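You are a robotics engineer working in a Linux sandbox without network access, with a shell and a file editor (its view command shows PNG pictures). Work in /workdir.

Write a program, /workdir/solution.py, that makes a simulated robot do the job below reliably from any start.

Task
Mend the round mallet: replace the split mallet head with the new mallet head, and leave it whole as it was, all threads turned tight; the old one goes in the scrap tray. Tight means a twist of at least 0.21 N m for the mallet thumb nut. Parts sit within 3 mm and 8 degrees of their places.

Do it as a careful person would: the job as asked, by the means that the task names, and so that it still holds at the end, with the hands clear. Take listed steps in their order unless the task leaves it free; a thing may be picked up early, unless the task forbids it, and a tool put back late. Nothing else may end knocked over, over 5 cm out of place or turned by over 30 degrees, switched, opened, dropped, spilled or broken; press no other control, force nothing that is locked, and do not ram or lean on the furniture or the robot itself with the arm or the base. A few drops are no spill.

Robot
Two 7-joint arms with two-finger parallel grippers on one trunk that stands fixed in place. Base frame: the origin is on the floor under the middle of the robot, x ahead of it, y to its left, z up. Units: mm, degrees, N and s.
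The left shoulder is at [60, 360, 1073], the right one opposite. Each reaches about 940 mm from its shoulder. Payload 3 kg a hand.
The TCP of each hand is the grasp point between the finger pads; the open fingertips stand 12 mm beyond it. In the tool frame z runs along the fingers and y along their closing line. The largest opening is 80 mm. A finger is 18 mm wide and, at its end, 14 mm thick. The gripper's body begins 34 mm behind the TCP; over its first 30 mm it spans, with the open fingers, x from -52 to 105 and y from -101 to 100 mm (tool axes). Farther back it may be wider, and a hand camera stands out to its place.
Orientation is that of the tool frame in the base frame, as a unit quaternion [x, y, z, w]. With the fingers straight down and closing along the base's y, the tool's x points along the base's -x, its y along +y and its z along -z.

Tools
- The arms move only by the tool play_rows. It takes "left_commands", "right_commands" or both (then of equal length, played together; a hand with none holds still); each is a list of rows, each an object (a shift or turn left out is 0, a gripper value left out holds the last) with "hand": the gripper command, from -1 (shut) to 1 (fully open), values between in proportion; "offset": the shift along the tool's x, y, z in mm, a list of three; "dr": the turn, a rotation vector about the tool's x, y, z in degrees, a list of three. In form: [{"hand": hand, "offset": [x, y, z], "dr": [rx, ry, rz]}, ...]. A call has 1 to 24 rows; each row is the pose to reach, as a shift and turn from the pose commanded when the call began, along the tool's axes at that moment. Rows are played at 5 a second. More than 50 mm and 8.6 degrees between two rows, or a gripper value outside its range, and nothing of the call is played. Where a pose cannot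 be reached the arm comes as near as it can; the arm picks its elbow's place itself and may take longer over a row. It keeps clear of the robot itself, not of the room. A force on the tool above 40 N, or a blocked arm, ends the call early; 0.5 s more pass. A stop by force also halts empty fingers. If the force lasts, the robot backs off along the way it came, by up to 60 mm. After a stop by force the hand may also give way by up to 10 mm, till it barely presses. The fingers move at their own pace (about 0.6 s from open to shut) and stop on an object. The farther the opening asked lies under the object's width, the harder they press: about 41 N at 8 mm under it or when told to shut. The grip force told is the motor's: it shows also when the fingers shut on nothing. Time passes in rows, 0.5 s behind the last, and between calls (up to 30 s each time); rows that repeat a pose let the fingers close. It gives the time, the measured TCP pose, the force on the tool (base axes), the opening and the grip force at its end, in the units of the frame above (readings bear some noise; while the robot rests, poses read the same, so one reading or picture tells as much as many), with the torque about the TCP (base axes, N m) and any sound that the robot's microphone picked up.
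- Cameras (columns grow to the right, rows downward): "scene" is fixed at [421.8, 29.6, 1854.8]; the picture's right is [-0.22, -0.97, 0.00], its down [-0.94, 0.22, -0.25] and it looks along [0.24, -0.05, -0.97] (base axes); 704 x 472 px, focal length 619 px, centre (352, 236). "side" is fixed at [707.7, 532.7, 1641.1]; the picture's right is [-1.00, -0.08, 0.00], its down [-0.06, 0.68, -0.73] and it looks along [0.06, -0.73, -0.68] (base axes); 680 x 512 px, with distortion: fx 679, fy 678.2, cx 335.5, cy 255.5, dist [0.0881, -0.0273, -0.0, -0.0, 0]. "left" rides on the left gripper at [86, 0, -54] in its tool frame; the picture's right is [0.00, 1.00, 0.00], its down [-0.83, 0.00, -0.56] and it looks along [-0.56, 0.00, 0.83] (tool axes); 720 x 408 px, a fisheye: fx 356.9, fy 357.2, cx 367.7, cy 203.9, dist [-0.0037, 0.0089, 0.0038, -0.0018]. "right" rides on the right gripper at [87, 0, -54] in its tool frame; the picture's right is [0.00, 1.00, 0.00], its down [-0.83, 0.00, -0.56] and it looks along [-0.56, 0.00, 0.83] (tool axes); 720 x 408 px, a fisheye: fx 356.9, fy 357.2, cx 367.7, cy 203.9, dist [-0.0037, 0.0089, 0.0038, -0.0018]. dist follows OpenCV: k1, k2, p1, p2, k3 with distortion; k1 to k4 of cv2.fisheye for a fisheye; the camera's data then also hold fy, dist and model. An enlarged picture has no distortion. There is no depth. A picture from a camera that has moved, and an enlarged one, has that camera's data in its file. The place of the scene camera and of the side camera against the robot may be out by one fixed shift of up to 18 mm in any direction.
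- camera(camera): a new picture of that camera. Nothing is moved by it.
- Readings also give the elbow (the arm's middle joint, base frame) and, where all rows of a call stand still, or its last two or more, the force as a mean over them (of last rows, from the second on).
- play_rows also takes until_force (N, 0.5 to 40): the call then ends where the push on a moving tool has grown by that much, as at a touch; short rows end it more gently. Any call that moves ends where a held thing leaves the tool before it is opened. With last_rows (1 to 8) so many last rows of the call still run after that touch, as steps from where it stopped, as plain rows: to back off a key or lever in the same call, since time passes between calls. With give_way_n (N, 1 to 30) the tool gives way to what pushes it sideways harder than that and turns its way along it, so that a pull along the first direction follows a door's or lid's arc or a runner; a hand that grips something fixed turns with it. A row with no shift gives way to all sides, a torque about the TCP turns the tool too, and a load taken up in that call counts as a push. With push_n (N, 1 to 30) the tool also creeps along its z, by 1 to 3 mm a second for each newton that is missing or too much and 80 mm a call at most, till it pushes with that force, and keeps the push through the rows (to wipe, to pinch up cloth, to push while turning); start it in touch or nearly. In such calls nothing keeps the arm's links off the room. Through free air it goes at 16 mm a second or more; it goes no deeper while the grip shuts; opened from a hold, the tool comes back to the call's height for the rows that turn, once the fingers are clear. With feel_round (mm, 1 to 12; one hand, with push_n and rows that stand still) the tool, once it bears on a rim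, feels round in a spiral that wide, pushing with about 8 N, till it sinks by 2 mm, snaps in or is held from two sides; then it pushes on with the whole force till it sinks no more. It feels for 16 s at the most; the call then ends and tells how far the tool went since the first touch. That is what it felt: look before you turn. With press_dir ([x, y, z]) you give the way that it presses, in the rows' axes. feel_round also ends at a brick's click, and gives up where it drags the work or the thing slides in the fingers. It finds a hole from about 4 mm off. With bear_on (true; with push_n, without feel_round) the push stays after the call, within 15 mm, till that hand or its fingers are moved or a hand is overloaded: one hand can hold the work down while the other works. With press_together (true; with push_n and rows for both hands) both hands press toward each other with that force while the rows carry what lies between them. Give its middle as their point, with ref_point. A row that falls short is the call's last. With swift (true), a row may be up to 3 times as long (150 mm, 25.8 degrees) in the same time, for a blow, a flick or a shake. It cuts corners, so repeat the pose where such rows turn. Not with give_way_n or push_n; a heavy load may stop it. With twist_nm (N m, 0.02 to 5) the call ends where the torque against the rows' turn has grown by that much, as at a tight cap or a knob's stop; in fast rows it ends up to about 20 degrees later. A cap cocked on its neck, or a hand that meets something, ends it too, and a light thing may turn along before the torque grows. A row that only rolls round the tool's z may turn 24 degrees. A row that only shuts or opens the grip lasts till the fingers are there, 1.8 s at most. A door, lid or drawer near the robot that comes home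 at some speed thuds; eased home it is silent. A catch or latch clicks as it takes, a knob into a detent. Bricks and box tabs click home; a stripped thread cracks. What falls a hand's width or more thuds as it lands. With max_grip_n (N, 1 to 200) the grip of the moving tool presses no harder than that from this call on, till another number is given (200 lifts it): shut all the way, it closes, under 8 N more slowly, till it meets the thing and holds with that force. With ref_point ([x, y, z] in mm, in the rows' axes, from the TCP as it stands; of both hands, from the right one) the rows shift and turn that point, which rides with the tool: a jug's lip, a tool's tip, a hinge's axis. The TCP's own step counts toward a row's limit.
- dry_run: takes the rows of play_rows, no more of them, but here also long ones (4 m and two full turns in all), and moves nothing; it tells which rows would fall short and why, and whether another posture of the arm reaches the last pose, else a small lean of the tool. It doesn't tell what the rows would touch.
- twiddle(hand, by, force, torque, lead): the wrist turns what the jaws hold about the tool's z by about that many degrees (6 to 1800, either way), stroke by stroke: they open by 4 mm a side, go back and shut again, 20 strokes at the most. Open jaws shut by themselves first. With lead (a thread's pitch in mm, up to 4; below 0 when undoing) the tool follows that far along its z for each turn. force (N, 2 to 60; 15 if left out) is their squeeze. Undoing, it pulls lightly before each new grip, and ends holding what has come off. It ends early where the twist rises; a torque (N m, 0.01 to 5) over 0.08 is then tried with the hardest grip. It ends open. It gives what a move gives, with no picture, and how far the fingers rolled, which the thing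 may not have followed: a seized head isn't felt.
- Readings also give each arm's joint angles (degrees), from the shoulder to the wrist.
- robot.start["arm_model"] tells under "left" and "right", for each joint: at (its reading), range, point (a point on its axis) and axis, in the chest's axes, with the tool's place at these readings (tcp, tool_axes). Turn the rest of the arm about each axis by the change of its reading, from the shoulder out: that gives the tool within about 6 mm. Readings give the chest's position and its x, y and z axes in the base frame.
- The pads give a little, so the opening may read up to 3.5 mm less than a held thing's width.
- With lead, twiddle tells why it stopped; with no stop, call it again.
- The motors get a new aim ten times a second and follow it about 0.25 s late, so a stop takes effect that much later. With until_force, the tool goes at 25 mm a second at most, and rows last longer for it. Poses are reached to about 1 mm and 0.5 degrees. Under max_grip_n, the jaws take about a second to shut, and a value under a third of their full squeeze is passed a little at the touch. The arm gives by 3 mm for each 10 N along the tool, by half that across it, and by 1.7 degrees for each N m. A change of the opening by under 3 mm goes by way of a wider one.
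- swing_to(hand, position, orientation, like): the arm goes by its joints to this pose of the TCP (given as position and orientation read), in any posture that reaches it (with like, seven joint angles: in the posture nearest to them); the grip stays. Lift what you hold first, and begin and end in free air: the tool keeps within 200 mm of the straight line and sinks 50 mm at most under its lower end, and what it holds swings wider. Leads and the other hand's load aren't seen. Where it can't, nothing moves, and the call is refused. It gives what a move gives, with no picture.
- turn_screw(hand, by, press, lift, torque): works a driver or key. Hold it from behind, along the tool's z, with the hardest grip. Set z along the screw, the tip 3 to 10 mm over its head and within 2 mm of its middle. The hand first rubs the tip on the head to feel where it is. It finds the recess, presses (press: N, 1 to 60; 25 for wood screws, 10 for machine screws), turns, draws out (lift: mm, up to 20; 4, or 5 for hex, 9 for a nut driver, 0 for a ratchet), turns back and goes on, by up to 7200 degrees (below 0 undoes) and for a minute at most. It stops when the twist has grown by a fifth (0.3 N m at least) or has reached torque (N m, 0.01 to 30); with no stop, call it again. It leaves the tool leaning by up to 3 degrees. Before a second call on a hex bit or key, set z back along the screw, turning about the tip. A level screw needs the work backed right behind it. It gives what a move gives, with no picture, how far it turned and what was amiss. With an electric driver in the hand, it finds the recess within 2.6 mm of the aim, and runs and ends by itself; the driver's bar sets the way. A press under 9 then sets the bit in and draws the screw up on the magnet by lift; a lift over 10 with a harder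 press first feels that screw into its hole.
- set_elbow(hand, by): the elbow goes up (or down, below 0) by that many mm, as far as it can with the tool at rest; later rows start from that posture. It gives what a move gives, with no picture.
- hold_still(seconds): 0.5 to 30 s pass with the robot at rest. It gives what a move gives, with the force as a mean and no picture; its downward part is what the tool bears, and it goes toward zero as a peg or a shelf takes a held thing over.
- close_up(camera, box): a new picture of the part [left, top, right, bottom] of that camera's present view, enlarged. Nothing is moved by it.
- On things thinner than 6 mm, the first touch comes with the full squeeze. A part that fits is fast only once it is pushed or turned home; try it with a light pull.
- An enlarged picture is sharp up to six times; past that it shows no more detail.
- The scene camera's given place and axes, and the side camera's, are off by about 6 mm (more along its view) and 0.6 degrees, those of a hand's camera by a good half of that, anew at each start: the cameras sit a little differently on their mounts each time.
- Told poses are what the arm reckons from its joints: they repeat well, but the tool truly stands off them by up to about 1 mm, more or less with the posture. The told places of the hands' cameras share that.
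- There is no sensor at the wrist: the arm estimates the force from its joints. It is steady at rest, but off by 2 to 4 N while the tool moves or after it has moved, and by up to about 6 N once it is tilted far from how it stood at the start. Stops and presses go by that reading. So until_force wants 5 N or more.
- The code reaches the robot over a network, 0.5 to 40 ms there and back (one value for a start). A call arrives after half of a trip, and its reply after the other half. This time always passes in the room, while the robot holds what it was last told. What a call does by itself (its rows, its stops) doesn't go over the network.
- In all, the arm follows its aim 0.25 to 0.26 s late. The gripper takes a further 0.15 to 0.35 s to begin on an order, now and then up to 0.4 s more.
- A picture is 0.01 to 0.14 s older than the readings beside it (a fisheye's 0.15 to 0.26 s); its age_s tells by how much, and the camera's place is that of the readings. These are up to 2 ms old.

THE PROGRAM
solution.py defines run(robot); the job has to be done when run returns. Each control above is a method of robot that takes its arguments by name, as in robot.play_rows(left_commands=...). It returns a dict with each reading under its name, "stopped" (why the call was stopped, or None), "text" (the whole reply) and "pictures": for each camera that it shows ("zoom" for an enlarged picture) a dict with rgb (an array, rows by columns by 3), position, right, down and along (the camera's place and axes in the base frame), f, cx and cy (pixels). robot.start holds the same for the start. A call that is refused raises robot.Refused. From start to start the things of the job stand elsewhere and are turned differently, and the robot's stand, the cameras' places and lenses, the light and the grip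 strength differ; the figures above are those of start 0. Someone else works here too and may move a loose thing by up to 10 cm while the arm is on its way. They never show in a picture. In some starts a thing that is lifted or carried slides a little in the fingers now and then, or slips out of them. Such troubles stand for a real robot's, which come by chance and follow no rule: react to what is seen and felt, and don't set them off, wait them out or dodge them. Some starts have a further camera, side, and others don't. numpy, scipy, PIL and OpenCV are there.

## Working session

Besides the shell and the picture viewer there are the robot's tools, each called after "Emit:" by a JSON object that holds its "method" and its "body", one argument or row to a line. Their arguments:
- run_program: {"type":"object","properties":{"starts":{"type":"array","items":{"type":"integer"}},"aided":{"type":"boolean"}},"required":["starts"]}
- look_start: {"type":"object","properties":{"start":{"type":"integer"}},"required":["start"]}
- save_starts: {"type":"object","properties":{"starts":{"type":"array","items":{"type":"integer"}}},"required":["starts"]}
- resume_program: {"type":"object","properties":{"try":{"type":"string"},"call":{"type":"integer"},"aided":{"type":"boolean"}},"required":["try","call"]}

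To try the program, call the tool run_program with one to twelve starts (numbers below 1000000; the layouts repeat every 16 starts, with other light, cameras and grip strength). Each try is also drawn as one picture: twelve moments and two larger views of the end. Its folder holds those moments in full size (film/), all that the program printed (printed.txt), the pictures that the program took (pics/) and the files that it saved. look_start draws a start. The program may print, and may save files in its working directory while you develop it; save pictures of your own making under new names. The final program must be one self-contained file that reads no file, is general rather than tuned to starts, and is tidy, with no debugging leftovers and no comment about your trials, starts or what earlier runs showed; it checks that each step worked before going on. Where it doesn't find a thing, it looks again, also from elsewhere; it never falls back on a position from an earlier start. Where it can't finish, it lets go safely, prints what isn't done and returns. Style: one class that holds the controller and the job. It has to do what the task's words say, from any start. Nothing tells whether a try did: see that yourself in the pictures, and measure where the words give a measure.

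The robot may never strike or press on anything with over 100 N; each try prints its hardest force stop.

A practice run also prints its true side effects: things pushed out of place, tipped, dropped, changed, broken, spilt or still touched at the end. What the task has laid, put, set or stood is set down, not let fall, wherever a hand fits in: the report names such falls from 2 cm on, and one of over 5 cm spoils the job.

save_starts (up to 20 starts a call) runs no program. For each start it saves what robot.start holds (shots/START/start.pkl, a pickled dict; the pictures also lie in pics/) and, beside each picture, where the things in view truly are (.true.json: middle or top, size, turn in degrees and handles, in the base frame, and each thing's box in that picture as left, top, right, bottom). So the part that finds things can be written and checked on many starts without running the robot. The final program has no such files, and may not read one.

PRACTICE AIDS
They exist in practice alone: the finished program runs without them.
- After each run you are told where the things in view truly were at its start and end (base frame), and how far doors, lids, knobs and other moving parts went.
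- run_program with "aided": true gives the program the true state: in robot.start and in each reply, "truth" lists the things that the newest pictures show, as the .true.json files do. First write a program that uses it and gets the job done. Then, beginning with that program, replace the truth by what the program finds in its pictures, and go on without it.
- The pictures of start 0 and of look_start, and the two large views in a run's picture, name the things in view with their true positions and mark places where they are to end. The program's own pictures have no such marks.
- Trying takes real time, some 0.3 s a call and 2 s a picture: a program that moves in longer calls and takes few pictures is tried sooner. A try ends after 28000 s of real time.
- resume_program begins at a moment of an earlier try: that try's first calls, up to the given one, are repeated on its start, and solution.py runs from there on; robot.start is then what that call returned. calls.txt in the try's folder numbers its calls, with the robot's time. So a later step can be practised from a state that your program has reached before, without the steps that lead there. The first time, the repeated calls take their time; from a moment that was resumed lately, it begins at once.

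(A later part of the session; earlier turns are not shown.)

```bash
cd /workdir; ls; cat build.sh; wc -l src/*; cat src/a_vision.py
```

```text
build.sh
dev
pics
runs
shots
solution.py
src
src_v1
src_v2
src_v3
start0
#!/bin/bash
cd /workdir
if [ "$1" = final ]; then cat src/a_vision.py src/b_job.py > solution.py; else cat src/a_vision.py src/b_job.py src/z_trace.py > solution.py; fi
python -c "import ast;ast.parse(open('/workdir/solution.py').read())"
  433 src/a_vision.py
  884 src/b_job.py
   28 src/y_drop.py
   38 src/y_flip.py
   81 src/z_trace.py
 1464 total
"""Mend the round mallet: swap the split head for the new one and tighten the thumb nut.

Every part is a turned piece. It is spotted by its colour, and then placed exactly by laying
the outline of its section on the edges in a picture. Units: mm, degrees, N and N m.
"""
from contextlib import suppress
from functools import partial
from itertools import pairwise

import cv2
import numpy as np
from scipy.spatial.distance import cdist
from scipy.spatial.transform import Rotation

UP = np.array([0.0, 0.0, 1.0])

# Half sections of the parts, as (radius, height over the part's foot).
HEAD = [(8.4, 2.8), (25.2, 2.8), (28.6, 58.3), (22.1, 58.3), (22.1, 70.3), (20.6, 72), (8.4, 72)]
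SECTION = {
    "handle": [(0, -6), (18, -6), (18, 0), (8.1, 0), (8.1, 62.5), (5, 65.5), (4.05, 65.5),
               (4.05, 97.4), (3.05, 99), (0, 99)],
    "split head": HEAD,
    "new head": HEAD,
    "hoop": [(22.4, 0.8), (28.5, 0.8), (28.5, 11.8), (27.1, 13.5), (22.4, 13.5)],
    "washer": [(4.4, 0.9), (21.25, 0.9), (21.25, 8.9), (17.2, 12), (4.4, 12)],
    "nut": [(4.3, 0), (9, 0), (9, 4), (15.05, 4), (15.05, 12.7), (14.25, 14), (4.3, 14)],
}
RADIUS = {part: max(r for r, _ in section) for part, section in SECTION.items()}
HEIGHT = {part: max(z for _, z in section) for part, section in SECTION.items()}
STUD_TIP = [np.array([(0, 86), (4.05, 86), *SECTION["handle"][-3:]], float)]

# Heights on the mallet count from the top of the handle's collar.
SEAT = {"handle": 0, "split head": 0, "new head": 0, "hoop": 58, "washer": 72, "nut": 84}
SEAT_PLAY = 3
BENCH_BELOW_COLLAR = 116
BLOCK_RADIUS, BLOCK_HEIGHT = 52, 50
TRAY_SIZE, TRAY_WALL, TRAY_FLOOR = (110, 130, 30), 3, 4

# The nut's thread: its pitch, and how far over its seat the nut comes free.
PITCH, THREAD = 1.25, 8.1
RUN_DOWN_TWIST, TIGHT_TWISTS = 0.25, (0.32, 0.32, 0.28)

# Where a part is gripped: the lowest height that the fingertips may reach, and its width there.
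GRIP = {"split head": (58.3, 44.2), "new head": (58.3, 44.2), "hoop": (0, 57), "washer": (0, 42), "nut": (0, 30)}
OPENING = {part: 2 * RADIUS[part] + 18 for part in GRIP}

# The push that counts as a touch, and where a part is aimed in turn if it catches on the stud:
# (ahead, aside) as the hand's camera sees it, which judges distance worst.
TOUCH = 7
AIMS = [(0, 0), (1.2, 0), (-1.2, 0), (0.6, 1), (-0.6, -1), (-0.6, 1), (0.6, -1), (2.4, 0), (-2.4, 0)]

# The arms. SENSE tells which way the last joint runs when the tool rolls about its z.
SENSE = {"left": -1, "right": 1}
ROLL_RANGE, EASY_ROLLS = (-188, 100), range(-165, 90, 15)
UPPER_ARM, FOREARM, WRIST_OFFSET, TOOL_LENGTH = 327, 393, 88, 207
FULL_STRETCH = 705
FINGERTIP = 12.4
HAND_BOX = ((-52, -101, -100), (105, 101, -34))
ELBOW_PLAY = 12
REST_JOINTS = [-10, -32, -10, 122, -5, 89, -18]
FOREARM_BALLS = [(384, 0, 65), (320, 0, 60), (260, 5, 58), (200, 40, 48), (150, 72, 36), (100, 85, 36),
                 (50, 88, 42), (0, 85, 50), (0, 25, 56), (0, -12, 56)]

# Colours against that of the bench: hue as (log R/G, log G/B), its spread, log G, its spread.
BRASS = ((0.11, 0.82), 0.17, -0.3, 1.1)
COLOUR = {
    "bench": ((0.02, 0.01), 0.11, -0.15, 0.8),
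    "tray": ((-0.42, -0.45), 0.13, -0.6, 1.1),
    "split head": ((-0.08, -0.09), 0.12, -0.9, 0.55),
    "new head": ((0.40, 0.16), 0.14, -0.9, 0.9),
    "washer": ((-0.14, -0.16), 0.06, -0.3, 0.9),
    "hoop": BRASS,
    "nut": BRASS,
}

# How clear the edges under a part's outline are at least when the part is there.
CLEAR = {"handle": 0.33, "split head": 0.35, "new head": 0.39, "hoop": 0.45, "washer": 0.45, "nut": 0.47}

# What a thing looks like: level rings (height, inner radius, outer radius, weight) that have its
# colour where the weight is positive and lack it where the weight is negative.
HEAD_RINGS = [(72, 10, 20, 0.5), (8, 0, 22, 0.5), (36, 44, 56, -0.9)]
RINGS = {
    "mallet": [(98, 5, 14, 0.5), (71, 23, 28, 0.5), (84, 17, 21, -0.3), (71, 34, 42, -0.8)],
    "split head": HEAD_RINGS,
    "new head": HEAD_RINGS,
    "hoop": [(13, 23, 28, 1.0), (7, 0, 14, -0.6), (7, 36, 44, -0.8)],
    "washer": [(12, 6, 17, 1.0), (6, 28, 36, -0.9)],
    "nut": [(14, 5, 14, 1.0), (8, 22, 30, -1.0)],
}

# The map of the work place: cells of CELL mm over the reach of the arms.
CELL = 2.5
MAP = np.stack(np.meshgrid(np.arange(350, 1100, CELL), np.arange(-560, 560, CELL), indexing="ij"), -1)


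def unit(v):
    return v / (np.linalg.norm(v, axis=-1, keepdims=True) + 1e-12)


def apart(a, b):
    """Level distance between points."""
    return np.linalg.norm(np.asarray(a)[..., :2] - np.asarray(b)[..., :2], axis=-1)


def turn_between(a, b):
    """The least rotation that takes direction a to direction b."""
    normal = np.cross(a, b)
    hinge = unit(normal) if normal.any() else np.array([1.0, 0.0, 0.0])
    return Rotation.from_rotvec(hinge * np.arctan2(np.linalg.norm(normal), a @ b)).as_matrix()


def ring(centre, radius, count=16):
    angle = np.linspace(0, 2 * np.pi, count, endpoint=False)
    return centre + radius * np.stack([np.cos(angle), np.sin(angle), 0 * angle], -1)


def project(pic, points):
    """Pixels (column, row) at which a picture shows points of the base frame."""
    c = (points - pic["position"]) @ np.array([pic["right"], pic["down"], pic["along"]]).T
    if pic.get("model") == "fisheye":
        r = np.hypot(c[..., 0], c[..., 1]) + 1e-9
        angle = np.arctan2(r, c[..., 2])
        s = angle * np.polyval([*pic["dist"][::-1], 1], angle ** 2) / r
    else:
        s = 1 / np.maximum(c[..., 2], 1.0)
        if pic.get("model"):
            k1, k2, _, _, k3 = pic["dist"]
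            s = s * np.polyval([k3, k2, k1, 1], np.minimum((c[..., :2] ** 2).sum(-1) * s * s, 1.0))
    return np.stack([pic["cx"] + pic["f"] * c[..., 0] * s,
                     pic["cy"] + pic.get("fy", pic["f"]) * c[..., 1] * s], -1)


def sample(image, pixels):
    """Values of an image at an array of pixels, 0 outside it."""
    grid = pixels.reshape(len(pixels), -1, 2).astype(np.float32)
    return cv2.remap(image, grid, None, cv2.INTER_LINEAR).reshape(*pixels.shape[:-1], *image.shape[2:])


def tints(rgb):
    log = np.log(cv2.GaussianBlur(rgb.astype(np.float32), (0, 0), 0.8) + 4)
    return np.stack([log[..., 0] - log[..., 1], log[..., 1] - log[..., 2], log[..., 1]], -1)


def bench_tint(rgb):
    """The bench's colour under this camera and light: the warmest of the large, light areas."""
    t = tints(rgb).reshape(-1, 3)[::7]
    warmth = t[:, 0] + t[:, 1]
    wood = (abs(t[:, 0] - t[:, 1]) < 0.15) & (warmth < 0.8) & (t[:, 2] > np.percentile(t[:, 2], 35))
    if wood.any():
        t, warmth = t[wood], warmth[wood]
    level = np.percentile(warmth, 88, method="nearest")
    for _ in range(4):
        alike = abs(warmth - level) < 0.08
        level = np.median(warmth[alike])
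    return np.median(t[alike], axis=0)


def likeness(pic, thing):
    """How well each pixel has the colour of a thing, paler or stronger, from 0 to 1."""
    hue, hue_spread, light, light_spread = COLOUR[thing]
    seen = pic["tints"]
    strength = np.clip(seen[..., :2] @ hue / np.dot(hue, hue), 0.65, 1.3)
    distance = (((seen[..., :2] - strength[..., None] * hue) / hue_spread) ** 2).sum(-1)
    distance += ((seen[..., 2] - light) / light_spread) ** 2
    return (1 / (1 + distance ** 2)).astype(np.float32)


def from_above(pic, image, z):
    """An image of a picture laid out on the map, for things at height z."""
    return sample(image, project(pic, np.dstack([MAP, np.full(MAP.shape[:2], z)])))


def kernel_cells(reach):
    steps = np.arange(-int(reach / CELL) - 1, int(reach / CELL) + 2) * CELL
    return np.stack(np.meshgrid(steps, steps, indexing="ij"), -1)


def mean_over(image, mask):
    return cv2.filter2D(image, -1, (mask / mask.sum()).astype(np.float32), borderType=cv2.BORDER_CONSTANT)


def ring_scores(pic, image, rings, z):
    """For each cell of the map, how well a thing with its foot there at height z fits the colours."""
    score = 0
    for height, inner, outer, weight in rings:
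        r = np.linalg.norm(kernel_cells(outer), axis=-1)
        score = score + weight * mean_over(from_above(pic, image, z + height), (r >= inner) & (r <= outer))
    return score


def peaks(score, z, count, least):
    """The best separate cells of a map of scores, as (score, point)."""
    found, score = [], score.copy()
    while len(found) < count and score.max() > least:
        cell = np.unravel_index(score.argmax(), score.shape)
        found.append((score[cell], np.append(MAP[cell], z)))
        score[apart(MAP, MAP[cell]) < 35] = 0
    return found


def tray_in(pic, bench, allowed):
    """The best fit of a blue rectangle among the allowed cells, as (score, middle, yaw)."""
    blue = from_above(pic, likeness(pic, "tray"), bench + TRAY_SIZE[2] / 2)
    cells, best = kernel_cells(110), (0.0, None, 0.0)
    for yaw in range(0, 180, 6):
        along = cells @ Rotation.from_euler("z", yaw, degrees=True).as_matrix()[:2, :2]
        outside = (np.abs(along) - np.array(TRAY_SIZE[:2]) / 2).max(-1)
        score = allowed * (mean_over(blue, (outside < 0) & (outside > -20))
                           - mean_over(blue, (outside > 2) & (outside < 16)))
        for value, middle in peaks(score, bench, 1, best[0]):
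            best = (value, middle, yaw)
    return best


def tray_points(middle, yaw):
    """Points on the tray's rim, and points under its floor."""
    steps = np.linspace(-0.5, 0.5, 9)
    points = np.array([(x, y, 1 if 0.5 in (abs(x), abs(y)) else -1) for x in steps for y in steps])
    return middle + points * TRAY_SIZE @ rotation(yaw * UP).T


def solid(parts):
    """Sections of parts as they sit on the mallet, or of one part on its own foot."""
    return [np.array(SECTION[part], float) + [0, SEAT[part] - SEAT[parts[0]]] for part in parts]


def outline(shape, eye, arc=4.0, per_arc=5):
    """Short arcs of the rims and flanks of a turned shape that can be seen from a point.

    All in the shape's own frame; gives points and tangents as (arcs, per_arc, 3).
    """
    points, tangents = [], []
    distance, bearing = np.hypot(eye[0], eye[1]), np.arctan2(eye[1], eye[0])
    inside_arc = (np.arange(per_arc) + 0.5) / per_arc
    body = np.zeros((600, 160), np.uint8)
    for section in shape:
        cv2.fillPoly(body, [np.round((section + [0, 20]) * 4).astype(np.int32)], 1)
        for (r, z), (r2, z2) in zip(section, np.roll(section, -1, 0)):
            if r > 0:
                count = max(14, int(2 * np.pi * r / arc))
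                a = bearing + 2 * np.pi * (np.arange(count)[:, None] + inside_arc) / count
                points.append(np.stack([r * np.cos(a), r * np.sin(a), z + 0 * a], -1))
                tangents.append(np.stack([-np.sin(a), np.cos(a), 0 * a], -1))
            if z2 - z < 3:
                continue
            graze = (r + (r2 - r) / (z2 - z) * (eye[2] - z)) / max(distance, 1e-6)
            if abs(graze) < 1:
                count = max(1, int((z2 - z) / arc))
                share = (np.arange(count)[:, None] + inside_arc)[..., None] / count
                for a in bearing + np.arccos(graze) * np.array([1, -1]):
                    low, high = np.array([[r, r, z], [r2, r2, z2]]) * [np.cos(a), np.sin(a), 1]
                    points.append(low + share * (high - low))
                    tangents.append(np.broadcast_to(unit(high - low), points[-1].shape))
    points, tangents = np.concatenate(points), np.concatenate(tangents)
    ends = points[:, [0, -1], None]
    rays = ends + unit(eye - ends) * np.r_[np.arange(0.3, 6, 0.4), np.arange(6, 110, 2.0)][:, None]
    columns = np.minimum(np.hypot(rays[..., 0], rays[..., 1]) * 4 + 0.5, 159).astype(int)
    rows = np.clip((rays[..., 2] + 20) * 4 + 0.5, 0, 599).astype(int)
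    seen = ~cv2.erode(body, np.ones((3, 3), np.uint8))[rows, columns].any(axis=(1, 2))
    return points[seen], tangents[seen]


def in_view(pic, points):
    """Which points lie in the picture, behind neither the fingers nor what they hold."""
    pixels = project(pic, points)
    free = pic.get("free", np.ones(pic["rgb"].shape[:2], np.float32))
    seen = sample(free, pixels) > 0.99
    if "tool" in pic:
        tcp, axes, opening = pic["tool"]
        local, eye = (points - tcp) @ axes, (pic["position"] - tcp) @ axes
        rays = local[..., None, :] + (eye - local)[..., None, :] * np.linspace(0, 0.9, 50)[:, None]
        beside = np.abs(rays[..., 1]) - opening / 2
        seen &= ~((np.abs(rays[..., 0]) < 11) & (rays[..., 2] < 13) & (beside > -1.5) & (beside < 28)).any(-1)
    return seen


def fit(pic, shape, foot, axis=UP, shift=3.0, tilt=0.0):
    """Lay the outline of a shape on the edges in a picture.

    shift (one value or x, y, z) and tilt tell how far off the given pose may be. Trial poses are
    drawn round the best one so far, ever closer and against ever sharper edges. Gives the foot,
    the axis, and how clear the edges under the outline are, from 0 to 1.
    """
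    random = np.random.default_rng(0)
    doubt = np.r_[np.broadcast_to(shift, 3), tilt, tilt] + 1e-6
    moved, top, clearness = np.zeros(5), max(s[:, 1].max() for s in shape), 0.0
    offsets = np.arange(-41, 42)
    for blur in np.geomspace(max(doubt.max() / 4, 0.3), 0.06, 9):
        axes, pivot = turn_between(UP, axis), foot + top * axis
        points, tangents = outline(shape, (pic["position"] - foot) @ axes)
        points, tangents = foot + points @ axes.T, tangents @ axes.T
        seen = in_view(pic, points[:, [0, -1]]).all(1)
        if seen.sum() < 15:
            return foot, axis, 0.0
        points, tangents, middles = points[seen], tangents[seen], points[seen][:, 2]
        pixels = project(pic, points)
        normals = unit(project(pic, points + 0.1 * tangents) - pixels)[..., ::-1] * [1, -1]
        per_mm = np.linalg.norm(project(pic, pivot + pic["right"]) - project(pic, pivot))
        step = max(0.7, blur * per_mm / 2)
        tone = cv2.GaussianBlur(pic["tone"], (0, 0), max(0.7, step * 0.6))
        across = sample(tone, pixels[:, :, None] + normals[:, :, None] * step * offsets[:, None]).mean(1)
        edge = np.linalg.norm(across[:, 2:] - across[:, :-2], axis=-1)
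        edge = edge / (edge + 0.12)
        motions = [*np.eye(3), *(np.radians(np.cross(e, middles - pivot)) for e in axes.T[:2])]
        gain = np.array([((project(pic, middles + 0.1 * m) - pixels[:, 2]) * normals[:, 2]).sum(-1)
                         for m in motions]) * 10 / step
        stiffness = gain @ gain.T / len(edge) * (step / per_mm / blur / 4) ** 2 + np.diag(doubt ** -2)
        trials = random.normal(size=(3000, 5)) @ np.linalg.inv(np.linalg.cholesky(stiffness))
        trials *= random.uniform(0.1, 1, (3000, 1))
        spots = np.stack(np.broadcast_arrays(trials @ gain + 40, np.arange(len(edge))), -1)
        scores = sample(edge, spots).mean(1)
        best = np.argsort(0.004 * (((moved + trials) / doubt) ** 2).sum(1) - scores)[:12]
        near = best[np.abs((trials[best] - trials[best[0]]) @ gain).mean(1) < 2]
        change, clearness = trials[near].mean(0), scores[best[0]]
        axis = Rotation.from_rotvec(axes[:, :2] @ change[3:], degrees=True).apply(axis)
        foot, moved = pivot + change[:3] - top * axis, moved + change
    return foot, axis, float(clearness)


def best_fit(pic, shape, guesses, shift, tilt=0.0):
    """The clearest of the fits from several guesses at (foot, axis); upright wins a near tie."""
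    fits = [fit(pic, shape, foot, axis, shift, tilt) for foot, axis in guesses]
    return max(fits, key=lambda found: found[2] + 0.015 * found[1][2])


def has_colour(pic, part, foot, axis=UP):
    """Whether the picture shows the part's colour where the part would be in this pose."""
    points = ring(HEIGHT[part] / 2 * UP, (SECTION[part][-1][0] + RADIUS[part]) / 2, 24)
    points = foot + points @ turn_between(UP, axis).T + 3 * UP
    points = points[in_view(pic, points)]
    return len(points) > 0 and sample(likeness(pic, part), project(pic, points)).mean() > 0.25


def lies(axis):
    return abs(axis[2]) < 0.6


def under(part, foot, axis):
    """The point under a part's middle that is level with its lowest edge."""
    radii, heights = np.transpose(SECTION[part])
    lowest = (heights * axis[2] - radii * np.linalg.norm(axis[:2])).min() if abs(axis[2]) < 1 else \
        min(0, HEIGHT[part] * axis[2])
    return foot + np.append(axis[:2] * HEIGHT[part] / 2, lowest)


def grasp_point(part, foot, axis, upright):
    """The TCP at which to grip a part: the fingertips' lowest corner stays just clear of what is under it."""
    middle = foot + axis * HEIGHT[part] / 2
    if lies(axis):
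        return middle
    return middle + (GRIP[part][0] - HEIGHT[part] / 2 + 1.5 - FINGERTIP * upright[2] + 9 * abs(upright[0])) * UP


def rotation(vector):
    return Rotation.from_rotvec(vector, degrees=True).as_matrix()


def turn_of(matrix):
    return Rotation.from_matrix(matrix).as_rotvec(degrees=True)


def bearing_of(v):
    return np.degrees(np.arctan2(v[1], v[0]))


def other_hand(hand):
    return "left" if hand == "right" else "right"


def frame(x, z):
    """Axes with this z, and their x as near to this one as can be."""
    y = unit(np.cross(z, x))
    return np.stack([np.cross(y, z), y, z], -1)


def tool_axes(yaw, upright=-UP):
    """Axes of a tool that faces this way, leant so that its own direction `upright` points up."""
    axes = rotation(yaw * UP) @ np.diag([-1.0, 1.0, -1.0])
    return turn_between(axes @ upright, UP) @ axes


def wrist_of(shoulder, tcp, axes):
    """The wrist's middle, the forearm's direction and the wrist's axis, with the elbow up."""
    flange, forearm = tcp - TOOL_LENGTH * axes[:, 2], unit(shoulder - tcp)
    for _ in range(3):
        hinge = unit(np.cross(axes[:, 2], forearm))
        wrist = flange + WRIST_OFFSET * np.cross(hinge, axes[:, 2])
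        back, span = unit(shoulder - wrist), np.linalg.norm(shoulder - wrist)
        bend = np.arccos(min(1, (FOREARM ** 2 + span ** 2 - UPPER_ARM ** 2) / (2 * FOREARM * span))) + 0.2
        forearm = np.cos(bend) * back + np.sin(bend) * unit(UP - back[2] * back)
    return wrist, forearm, hinge


def box_distance(points, low, high):
    beyond = np.maximum(low - points, points - high)
    return (np.linalg.norm(np.maximum(beyond, 0), axis=1) + np.minimum(beyond.max(1), 0)).min()


def clearance(shoulder, tcp, axes, opening, points, bench):
    """The least distance from fingers, hand, wrist and forearm to any of the points, or hand to bench."""
    wrist, forearm, hinge = wrist_of(shoulder, tcp, axes)
    inward = hinge * np.sign(shoulder[1])
    balls = [(wrist + back * forearm + side * inward, radius + ELBOW_PLAY) for back, side, radius in FOREARM_BALLS]
    balls += [(tcp - back * axes[:, 2], 55) for back in (128, 170, 205, 245)]
    centres, radii = map(np.array, zip(*balls))
    local, span = (points - tcp) @ axes, opening / 2 + 24
    return min((cdist(points, centres) - radii).min(), box_distance(local, *HAND_BOX),
               box_distance(local, (-10, -span, -34), (10, span, FINGERTIP)),
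               tcp[2] + (HAND_BOX * axes[2]).min(0).sum() - bench)


def column(foot, radius, height):
    """Points on an upright cylinder."""
    return np.concatenate([np.vstack([foot + z * UP, ring(foot + z * UP, radius, 12)])
                           for z in np.arange(height, 0, -18)])


def opened(cells, radius):
    """Those cells of the map that discs of this radius can cover without covering any others."""
    disc = np.linalg.norm(kernel_cells(radius), axis=-1) <= radius
    return cv2.morphologyEx(cells.astype(np.uint8), cv2.MORPH_OPEN, disc.astype(np.uint8)) > 0


def patch_at(cells, where):
    """The connected patch of cells that covers most of some other cells."""
    count, labels = cv2.connectedComponents(cells.astype(np.uint8), connectivity=4)
    return labels == 1 + np.bincount(labels[where], minlength=count + 1)[1:].argmax()


def steepness(pic):
    """How sharply the picture changes at each pixel; light and shade fade gently, outlines do not."""
    tone = cv2.GaussianBlur(pic["tone"], (0, 0), 1.0)
    return np.sqrt((cv2.Sobel(tone, -1, 1, 0) ** 2 + cv2.Sobel(tone, -1, 0, 1) ** 2).mean(-1)) / 8
```

```bash
cd /workdir; sed -n 1,420p src/b_job.py
```

```text
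class MalletRepair:
    """Drives the robot through the job. A step that did not work raises RuntimeError."""

    def __init__(self, robot):
        self.robot = robot
        self.state = robot.start
        chest, chest_axes = np.array(self.state["chest position"]), np.array(self.state["chest axes"])
        self.shoulder = {hand: chest + np.array(self.state["arm_model"][hand]["point"][1]) @ chest_axes
                         for hand in SENSE}
        self.first_pose = {hand: self.pose(hand) for hand in SENSE}
        self.lens = dict(self.state["pictures"])
        self.tint = {camera: bench_tint(pic["rgb"]) for camera, pic in self.lens.items()}
        self.offset = {camera: np.zeros(3) for camera in self.lens}
        self.touched = {}       # for each calibrated hand, the collar's height as it felt it
        self.hand = None        # the hand at work; the other one is parked
        self.load = None        # what it holds: (part, foot, axis), in tool axes
        self.collar = None      # the middle of the top of the handle's collar
        self.bench = None       # the height of the bench
        self.mounted = ["handle", "split head", "hoop", "washer", "nut"]
        self.raised = 0.0       # how far the topmost of these stands over its seat
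        self.loose = {}         # (foot, axis) of the parts on the bench and in the tray
        self.lost = None        # a part that may have fallen, and so may rest any way up
        self.misses = []        # where it has been sought in vain
        self.tray = None        # (middle, yaw)
        self.on_bench = np.ones(MAP.shape[:2], bool)
        self.room = np.zeros(MAP.shape[:2])
        self.clutter = np.zeros((0, 3))

    # Moving

    def pose(self, hand=None):
        hand = hand or self.hand
        return (np.array(self.state[hand + "_position"], float),
                Rotation.from_quat(self.state[hand + "_orientation"]).as_matrix())

    def reading(self, name):
        return self.state[f"{self.hand}_{name}"]

    def play(self, rows, opening=None, **options):
        """Play rows with the hand at work; gives why they were stopped, or None."""
        if opening is not None:
            rows = [dict(row, hand=opening / 40 - 1) for row in rows]
        self.state = self.robot.play_rows(**{self.hand + "_commands": rows}, **options)
        return self.state["stopped"]

    def grip(self, opening):
        self.play([{}], opening)

    def follow(self, poses, step=40.0, **options):
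        """Pass through poses, by at most `step` a row; gives why it was stopped, or None."""
        poses = list(poses)
        for _ in range(8):
            start, start_axes = tcp, axes = self.pose()
            rows = []
            while poses and len(rows) < 21:
                shift, turn = poses[0][0] - tcp, turn_of(axes.T @ poses[0][1])
                left = np.ceil(max(np.linalg.norm(shift) / step, np.linalg.norm(turn) / 8, 1))
                tcp, axes = tcp + shift / left, axes @ rotation(turn / left)
                rows.append({"offset": ((tcp - start) @ start_axes).tolist(),
                             "dr": turn_of(start_axes.T @ axes).tolist()})
                if left == 1:
                    poses.pop(0)
            stopped = self.play(rows if poses else rows + rows[-1:], **options)
            if stopped or not poses:
                return stopped
        return "the arm makes no headway"

    def go(self, tcp, axes=None, via=(), within=2.0, **options):
        """Move through free air, and correct the pose once if it is missed."""
        axes = self.pose()[1] if axes is None else axes
        for poses, allowed in (([*via, (tcp, axes)], within), ([(tcp, axes)], within + 3)):
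            stopped = self.follow(poses, **options)
            if stopped:
                raise RuntimeError(stopped)
            if np.linalg.norm(self.pose()[0] - tcp) < allowed:
                return
        raise RuntimeError("the arm does not reach its pose")

    def feel_to(self, tcp, axes, step=2.5):
        """Move slowly to a pose till something is met; gives how far short of it that was, or None."""
        stopped = self.follow([(tcp, axes)], step=step, until_force=TOUCH)
        if self.load and not self.holds():
            raise RuntimeError(f"the {self.load[0]} has left the fingers")
        return np.linalg.norm(self.pose()[0] - tcp) if stopped else None

    def reach(self, tcp, axes):
        """Bring the open fingers round a part."""
        if (self.feel_to(tcp, axes, step=4) or 0) > 3:
            raise RuntimeError("the fingers met something on their way")

    def roll(self, angle, opening=None, press=0.0, step=24.0, **options):
        """Set the grip, then roll the tool about its z; gives why it was stopped, or None."""
        count, shift = int(np.ceil(abs(angle) / step)), [0, 0, press]
        rows = [{}] + [{"offset": shift}] * bool(press)
        rows += [{"offset": shift, "dr": [0, 0, angle * k / count]} for k in range(1, count + 1)]
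        return self.play(rows, opening, **options)

    def roll_to(self, joint):
        """The roll that brings the last joint to this angle."""
        return SENSE[self.hand] * (joint - self.reading("joint angles")[6])

    def safe_height(self):
        """The TCP's height at which the hand and its load clear the mallet."""
        if self.collar is None:
            return self.pose()[0][2]
        hang = np.linalg.norm(self.load[1]) if self.load else 0
        return self.collar[2] + HEIGHT["handle"] + 22 + max(hang, 24)

    def highest(self, tcp, axes):
        """The point over this one that is as near to the safe height as the arm reaches."""
        shoulder = self.shoulder[self.hand]
        wrist = wrist_of(shoulder, tcp, axes)[0]
        spare = shoulder[2] + np.sqrt(max(FULL_STRETCH ** 2 - apart(wrist, shoulder) ** 2, 0)) - wrist[2]
        return tcp + max(0, min(spare, self.safe_height() - tcp[2])) * UP

    def rise(self):
        tcp, axes = self.pose()
        top = self.highest(tcp, axes)
        if top[2] > tcp[2] + 2:
            self.go(top, within=5, step=20)

    def raise_elbow(self):
        """Bring the elbow back up if it has swung aside."""
        shoulder = self.shoulder[self.hand]
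        aside = unit(np.cross(UP, wrist_of(shoulder, *self.pose())[0] - shoulder))
        if abs((self.reading("elbow") - shoulder) @ aside) > 45:
            with suppress(self.robot.Refused):
                self.state = self.robot.set_elbow(hand=self.hand, by=150)

    def cross_to(self, tcp, axes, **options):
        """Rise, and cross over to a pose above tcp, turning the way that the last joint allows."""
        self.rise()
        self.raise_elbow()
        start, start_axes = self.pose()
        shoulder = self.shoulder[self.hand]
        swing = bearing_of(tcp - shoulder) - bearing_of(start - shoulder)
        turn = bearing_of(axes[:, 1]) - bearing_of(start_axes[:, 1])
        joint = self.reading("joint angles")[6]
        turn = min(turn + 360 * np.arange(-2, 3),
                   key=lambda t: abs(joint + SENSE[self.hand] * (swing - t) - np.mean(ROLL_RANGE)))
        lean = turn_of((rotation(turn * UP) @ start_axes).T @ axes)
        count = int(max(apart(start, tcp) / 36, abs(turn) / 7.5)) + 1
        poses = []
        for share in np.arange(1, count + 1) / count:
            turned = rotation(share * turn * UP) @ start_axes @ rotation(share * lean)
            poses.append((self.highest(start + share * (tcp - start), turned), turned))
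        self.go(*poses[-1], via=poses[:-1], **options)

    def rest_pose(self):
        """Aside, out of the other arm's way and the scene camera's view."""
        shoulder = self.shoulder[self.hand]
        return shoulder + [350, np.sign(shoulder[1]) * 160, 180], tool_axes(0)

    def shoulder_is_flipped(self):
        return abs(self.reading("joint angles")[2]) > 90

    def retreat(self):
        """Go to the rest pose, and there into the usual posture."""
        tcp, axes = self.rest_pose()
        self.cross_to(tcp, axes, within=10)
        if self.shoulder_is_flipped():
            with suppress(self.robot.Refused):
                self.state = self.robot.swing_to(hand=self.hand, position=tcp.tolist(), like=REST_JOINTS,
                                                 orientation=Rotation.from_matrix(axes).as_quat().tolist())

    def travel(self, tcp, axes, **options):
        """Go to a pose above tcp, and be there in the posture that the clearances assume."""
        self.cross_to(tcp, axes, **options)
        if self.shoulder_is_flipped():
            self.retreat()
            self.cross_to(tcp, axes, **options)
        self.raise_elbow()

    def park(self):
        if self.hand:
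            self.retreat()
            self.hand = None

    def switch_to(self, hand):
        if hand != self.hand:
            self.park()
            self.hand = hand

    def use(self, hand=None):
        """Work with this hand, or with the one nearer to the mallet."""
        self.switch_to(hand or min(SENSE, key=lambda side: apart(self.shoulder[side], self.collar)))
        if self.hand not in self.touched:
            self.calibrate()

    def over_mallet(self):
        self.use()
        self.travel(self.collar, tool_axes(bearing_of(self.collar - self.shoulder[self.hand])))

    def holds(self, part=None):
        """Whether the fingers stand as wide as the load, or this part, is."""
        part = part or self.load[0]
        return GRIP[part][1] - 4 < self.reading("gripper_width") < 2 * RADIUS[part] + 2

    # Seeing

    def picture(self, camera, around=None):
        """A new picture; an enlarged one if points are given that it has to show."""
        tcp, axes = self.pose(camera) if camera in SENSE else (np.zeros(3), np.eye(3))
        shift = axes @ self.offset[camera]
        if around is None:
            pic = dict(self.robot.camera(camera=camera)["pictures"][camera])
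            self.tint[camera] = bench_tint(pic["rgb"])
        else:
            first, first_axes = self.first_pose.get(camera, (tcp, axes))
            pixels = project(self.lens[camera], first + (around - shift - tcp) @ axes @ first_axes.T)
            size = np.array(self.lens[camera]["rgb"].shape[1::-1])
            side = np.clip(np.ptp(pixels, axis=0).max() + 10, 90, size.min())
            corner = np.clip((pixels.min(0) + pixels.max(0) - side) / 2, 0, size - side)
            box = [int(v) for v in (*corner, *(corner + side))]
            pic = dict(self.robot.close_up(camera=camera, box=box)["pictures"]["zoom"])
        pic.update(camera=camera, position=np.array(pic["position"]) + shift,
                   tints=tints(pic["rgb"]) - self.tint[camera], tone=np.log(pic["rgb"].astype(np.float32) + 20))
        if camera in SENSE:
            pic["tool"] = (tcp, axes, self.state[camera + "_gripper_width"])
        return pic

    def views(self):
        """Pictures of the work place: the scene camera's, then a hand's from one place after another."""
        self.park()
        yield self.picture("scene")
        for hand in SENSE:
            for ahead, inward in ((480, 260), (600, 200), (520, 60)):
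                self.switch_to(hand)
                shoulder = self.shoulder[hand]
                self.travel(shoulder + [ahead, -np.sign(shoulder[1]) * inward, 170], tool_axes(0), within=5)
                yield self.picture(hand)

    def spot_mallet(self, pic, heights, allowed=1):
        """The collar of the whole mallet as a picture and an enlargement show it, or None."""
        brass = likeness(pic, "nut")
        found = [peak for z in heights
                 for peak in peaks(allowed * ring_scores(pic, brass, RINGS["mallet"], z), z, 2, 0.4)]
        for _, collar in sorted(found, key=lambda peak: -peak[0])[:4]:
            zoom = self.picture(pic["camera"], column(collar, 50, 115))
            ray = unit(collar + HEIGHT["handle"] * UP - pic["position"])
            guesses = [(collar + depth * ray, UP) for depth in (-40, -20, 0, 20, 40)]
            collar, _, clearness = best_fit(zoom, solid(self.mounted), guesses, (5, 5, 10))
            if clearness > 0.5 and has_colour(zoom, "nut", collar + SEAT["nut"] * UP):
                return collar
        return None

    def spot_tray(self, pic):
        """Look for the tray; a known place is given up only for a clear or a much better fit."""
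        allowed, enough = self.on_bench, 0.5
        if self.tray:
            off = apart(MAP, self.tray[0])
            allowed, enough = allowed & (off < 130), np.clip(tray_in(pic, self.bench, off < 8)[0] + 0.15, 0.5, 0.77)
        score, middle, yaw = tray_in(pic, self.bench, allowed)
        there = score > enough and in_view(pic, tray_points(middle, yaw)).all()
        if there:
            self.tray = (middle, yaw)
        return there

    def spot(self, pic, part):
        """Look for a loose part, near its place if that is known; gives whether it is there."""
        known = {other: under(other, *pose) for other, pose in self.loose.items()}
        place = known.pop(part, None)
        allowed = self.on_bench & (place is None or apart(MAP, place) < 130)
        allowed &= ~self.hidden_by(pic, self.collar + np.arange(0, HEIGHT["handle"], 10)[:, None] * UP, 18)
        for other, point in known.items():
            allowed &= apart(MAP, point) > RADIUS[other]
        found = peaks(allowed * ring_scores(pic, likeness(pic, part), RINGS[part], self.bench), self.bench, 4, 0.3)
        if place is not None and any(apart(point, place) < 10 for _, point in found):
            return True
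        sights = []
        for score, point in found:
            clearness, pose = self.look_at(pic["camera"], part, point)
            if pose:
                sights.append((clearness + 0.3 * score - 0.2 * sum(apart(point, p) < 25 for p in self.misses), pose))
        if sights:
            self.loose[part] = max(sights, key=lambda sight: sight[0])[1]
        return bool(sights)

    def look_at(self, camera, part, point):
        """Place a part that rests about here exactly; gives the clearness and its pose, or None for that."""
        pic = self.picture(camera, column(point, RADIUS[part] + 22, HEIGHT[part] + 4))
        ways, tilt = ([UP, -UP, *ring(0, 1, 12)], 8) if part == self.lost else ([UP], 0)
        guesses = [(point - under(part, 0, axis), axis) for axis in ways]
        foot, axis, clearness = best_fit(pic, solid([part]), guesses, (5, 5, 2.5), tilt)
        if abs(axis[2]) > np.cos(np.radians(8)):
            foot, axis = foot + (axis - np.sign(axis[2]) * UP) * HEIGHT[part] / 2, np.sign(axis[2]) * UP
        point = under(part, foot, axis)
        gap, ray = point[2] - self.bench - TRAY_FLOOR * self.in_tray(point), point - pic["position"]
        there = clearness > CLEAR[part] - 0.07 and abs(gap) < 12 and has_colour(pic, part, foot, axis)
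        return clearness, (foot - ray * gap / ray[2], axis) if there else None

    def see_loose(self, part):
        """Whether the hand's camera finds a loose part about in its place; notes its exact pose."""
        pose = self.look_at(self.hand, part, under(part, *self.loose[part]))[1]
        if pose:
            self.loose[part] = pose
        return bool(pose)

    def survey(self, thing):
        """Find the tray or a loose part, looking from one place after another."""
        if not any(self.spot_tray(pic) if thing == "tray" else self.spot(pic, thing) for pic in self.views()):
            raise RuntimeError(f"the {thing} is nowhere to be seen")

    def look_round(self):
        """Look down from the hand; gives whether anything lies elsewhere than was thought."""
        def places():
            return [self.tray[0], *(foot for foot, _ in self.loose.values())]

        before, pic = places(), self.picture(self.hand)
        self.spot_tray(pic)
        for part in self.loose:
            if part != "split head" or part == self.lost:
                self.spot(pic, part)
        return (apart(before, places()) > 12).any()

    def hidden_by(self, pic, points, radius):
        """The cells of the map that balls round some points hide from a camera."""
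        hidden, rays = np.zeros(MAP.shape[:2], np.uint8), points - pic["position"]
        for ray, stretch in zip(rays, (self.bench - pic["position"][2]) / rays[:, 2]):
            row, col = ((pic["position"] + stretch * ray)[:2] - MAP[0, 0]) / CELL
            if 0 < stretch < 10:
                cv2.circle(hidden, (int(col), int(row)), int(radius * stretch / CELL), 1, -1)
        return hidden > 0

    def map_bench(self, pic):
        """Note where the bench is, and where it is bare; gives the cells that something covers."""
        arms = [np.linspace(a, b, 8) for hand in SENSE for a, b in pairwise(
            [self.shoulder[hand], self.state[hand + "_elbow"],
             wrist_of(self.shoulder[hand], *self.pose(hand))[0], self.pose(hand)[0] + 50 * UP])]
        seen = from_above(pic, np.ones(pic["rgb"].shape[:2], np.float32), self.bench) > 0.9
        seen &= ~self.hidden_by(pic, np.vstack(arms), 115)
        wood = seen & (cv2.blur(from_above(pic, likeness(pic, "bench"), self.bench), (3, 3)) > 0.4)
        smooth = seen & (from_above(pic, steepness(pic), self.bench) < 0.03)
        near = wood & (apart(MAP, self.collar) < 250) & (MAP[..., 0] > self.collar[0])
        wood, smooth = patch_at(opened(wood, 8), near), patch_at(opened(smooth, 6), near)
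        if not (wood & smooth).any():
            raise RuntimeError("the bench is nowhere to be seen")
        behind_edge = MAP[..., 0] >= np.percentile(MAP[wood & smooth, 0], 0.3)
        right, left = np.percentile(MAP[behind_edge & smooth, 1], [0.3, 99.7])
        self.on_bench = behind_edge & (~seen | (MAP[..., 1] >= right) & (MAP[..., 1] <= left))
        free = np.pad(self.on_bench & ~opened(~smooth, 10), 1).astype(np.uint8)
        self.room = CELL * cv2.distanceTransform(free, cv2.DIST_L2, 5)[1:-1, 1:-1]
        return self.on_bench & seen & ~smooth & ~wood

    def map_clutter(self, pic, covered):
        """Take whatever large thing covers the bench, and has no part in the job, as tall."""
        tall = opened(covered & ~self.hidden_by(pic, self.obstacles(), 22), 24)
        rim = MAP[tall & (cv2.blur(tall.astype(np.float32), (3, 3)) < 0.9)][::4]
        self.clutter = np.array([(x, y, self.bench + z) for x, y in rim for z in range(20, 240, 40)]).reshape(-1, 3)
        self.on_bench &= ~tall

    def see_mallet(self, pic, parts):
        """Where the collar is, going by the handle and these parts on it."""
        collar = np.append(self.collar[:2], self.touched[self.hand])
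        collar, _, clearness = fit(pic, solid(parts), collar, shift=(2.5, 2.5, 0))
        if clearness < CLEAR["handle"]:
            raise RuntimeError("the mallet does not look as it should")
        return collar

    def sight_mallet(self):
        """Where the collar is according to a camera that may still be well off."""
        pic = self.picture(self.hand, column(self.collar + 5 * UP, 54, HEIGHT["handle"]))
        guesses = [(foot, UP) for foot in (self.collar, *ring(self.collar, 9, 6), *ring(self.collar, 18, 12))]
        collar, _, clearness = best_fit(pic, solid(self.mounted), guesses, 5)
        if clearness < CLEAR["handle"]:
            raise RuntimeError("the hand's camera does not find the mallet")
        return collar

    def mallet_picture(self):
        points = column(self.collar + 5 * UP, 36, HEIGHT["handle"])
        if self.load:
            tcp, axes = self.pose()
            part, foot, _ = self.load
            points = np.vstack([points, column(tcp + axes @ foot, RADIUS[part] + 3, HEIGHT[part] + 3)])
        return self.picture(self.hand, points)

    def see_top(self, part, lifts=None):
        """Whether a part is the topmost on the mallet, about so far over its seat; notes how far."""
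        pic = self.mallet_picture()
        below = [other for other in self.mounted if other != part]
        seat = self.collar + SEAT[part] * UP
        fits = [fit(pic, solid([part]), seat + lift * UP, shift=(1, 1, 2)) for lift in lifts or [self.raised]]
        foot, _, clearness = max(fits, key=lambda f: f[2] * (apart(f[0], seat) < 4))
        if clearness < CLEAR[part] or apart(foot, seat) > 4 or foot[2] < seat[2] - 4 or not has_colour(pic, part, foot):
            return False
        self.collar = self.see_mallet(pic, below + [part] if foot[2] < seat[2] + SEAT_PLAY else below)
        ray = foot - pic["position"]
        foot = foot + ray * ((self.collar - foot)[:2] @ ray[:2]) / (ray[:2] @ ray[:2])
        self.mounted, self.raised = below + [part], foot[2] - self.collar[2] - SEAT[part]
        return True

    def see_load(self, pic):
        """Measure how the part sits in the fingers, and mark what it hides in the picture."""
        part, foot, axis = self.load
        tcp, axes = self.pose()
        foot, axis, clearness = fit(pic, solid([part]), tcp + axes @ foot, axes @ axis, shift=3.5, tilt=5)
        if not self.holds() or clearness < CLEAR[part]:
            raise RuntimeError(f"the {part} is not in the fingers as it should be")
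        self.load = (part, (foot - tcp) @ axes, axis @ axes)
        rims = np.concatenate([ring(z * UP, r + 1.5) for r, z in SECTION[part]]) @ turn_between(UP, axis).T
        hull = cv2.convexHull(project(pic, foot + rims).astype(np.int32))
        pic["free"] = cv2.fillConvexPoly(np.ones(pic["rgb"].shape[:2], np.float32), hull, 0)

    def calibrate(self):
        """Find how far the hand's camera sits off its told place.

        Two looks at the mallet from opposite sides give the level part, a touch on the stud the rest.
        """
        hand = self.hand
        axes = tool_axes(bearing_of(self.collar - self.shoulder[hand]))
        if not self.touched:
            self.travel(self.collar + (HEIGHT["handle"] + 110) * UP, axes, within=5, opening=80)
            heights = self.collar[2] + np.array([-25, 0, 25])
            collar = self.spot_mallet(self.picture(hand), heights, apart(MAP, self.collar) < 80)
            if collar is None:
                raise RuntimeError("the hand's camera does not find the mallet")
            self.collar = collar
        self.travel(self.collar, axes, opening=80)
```

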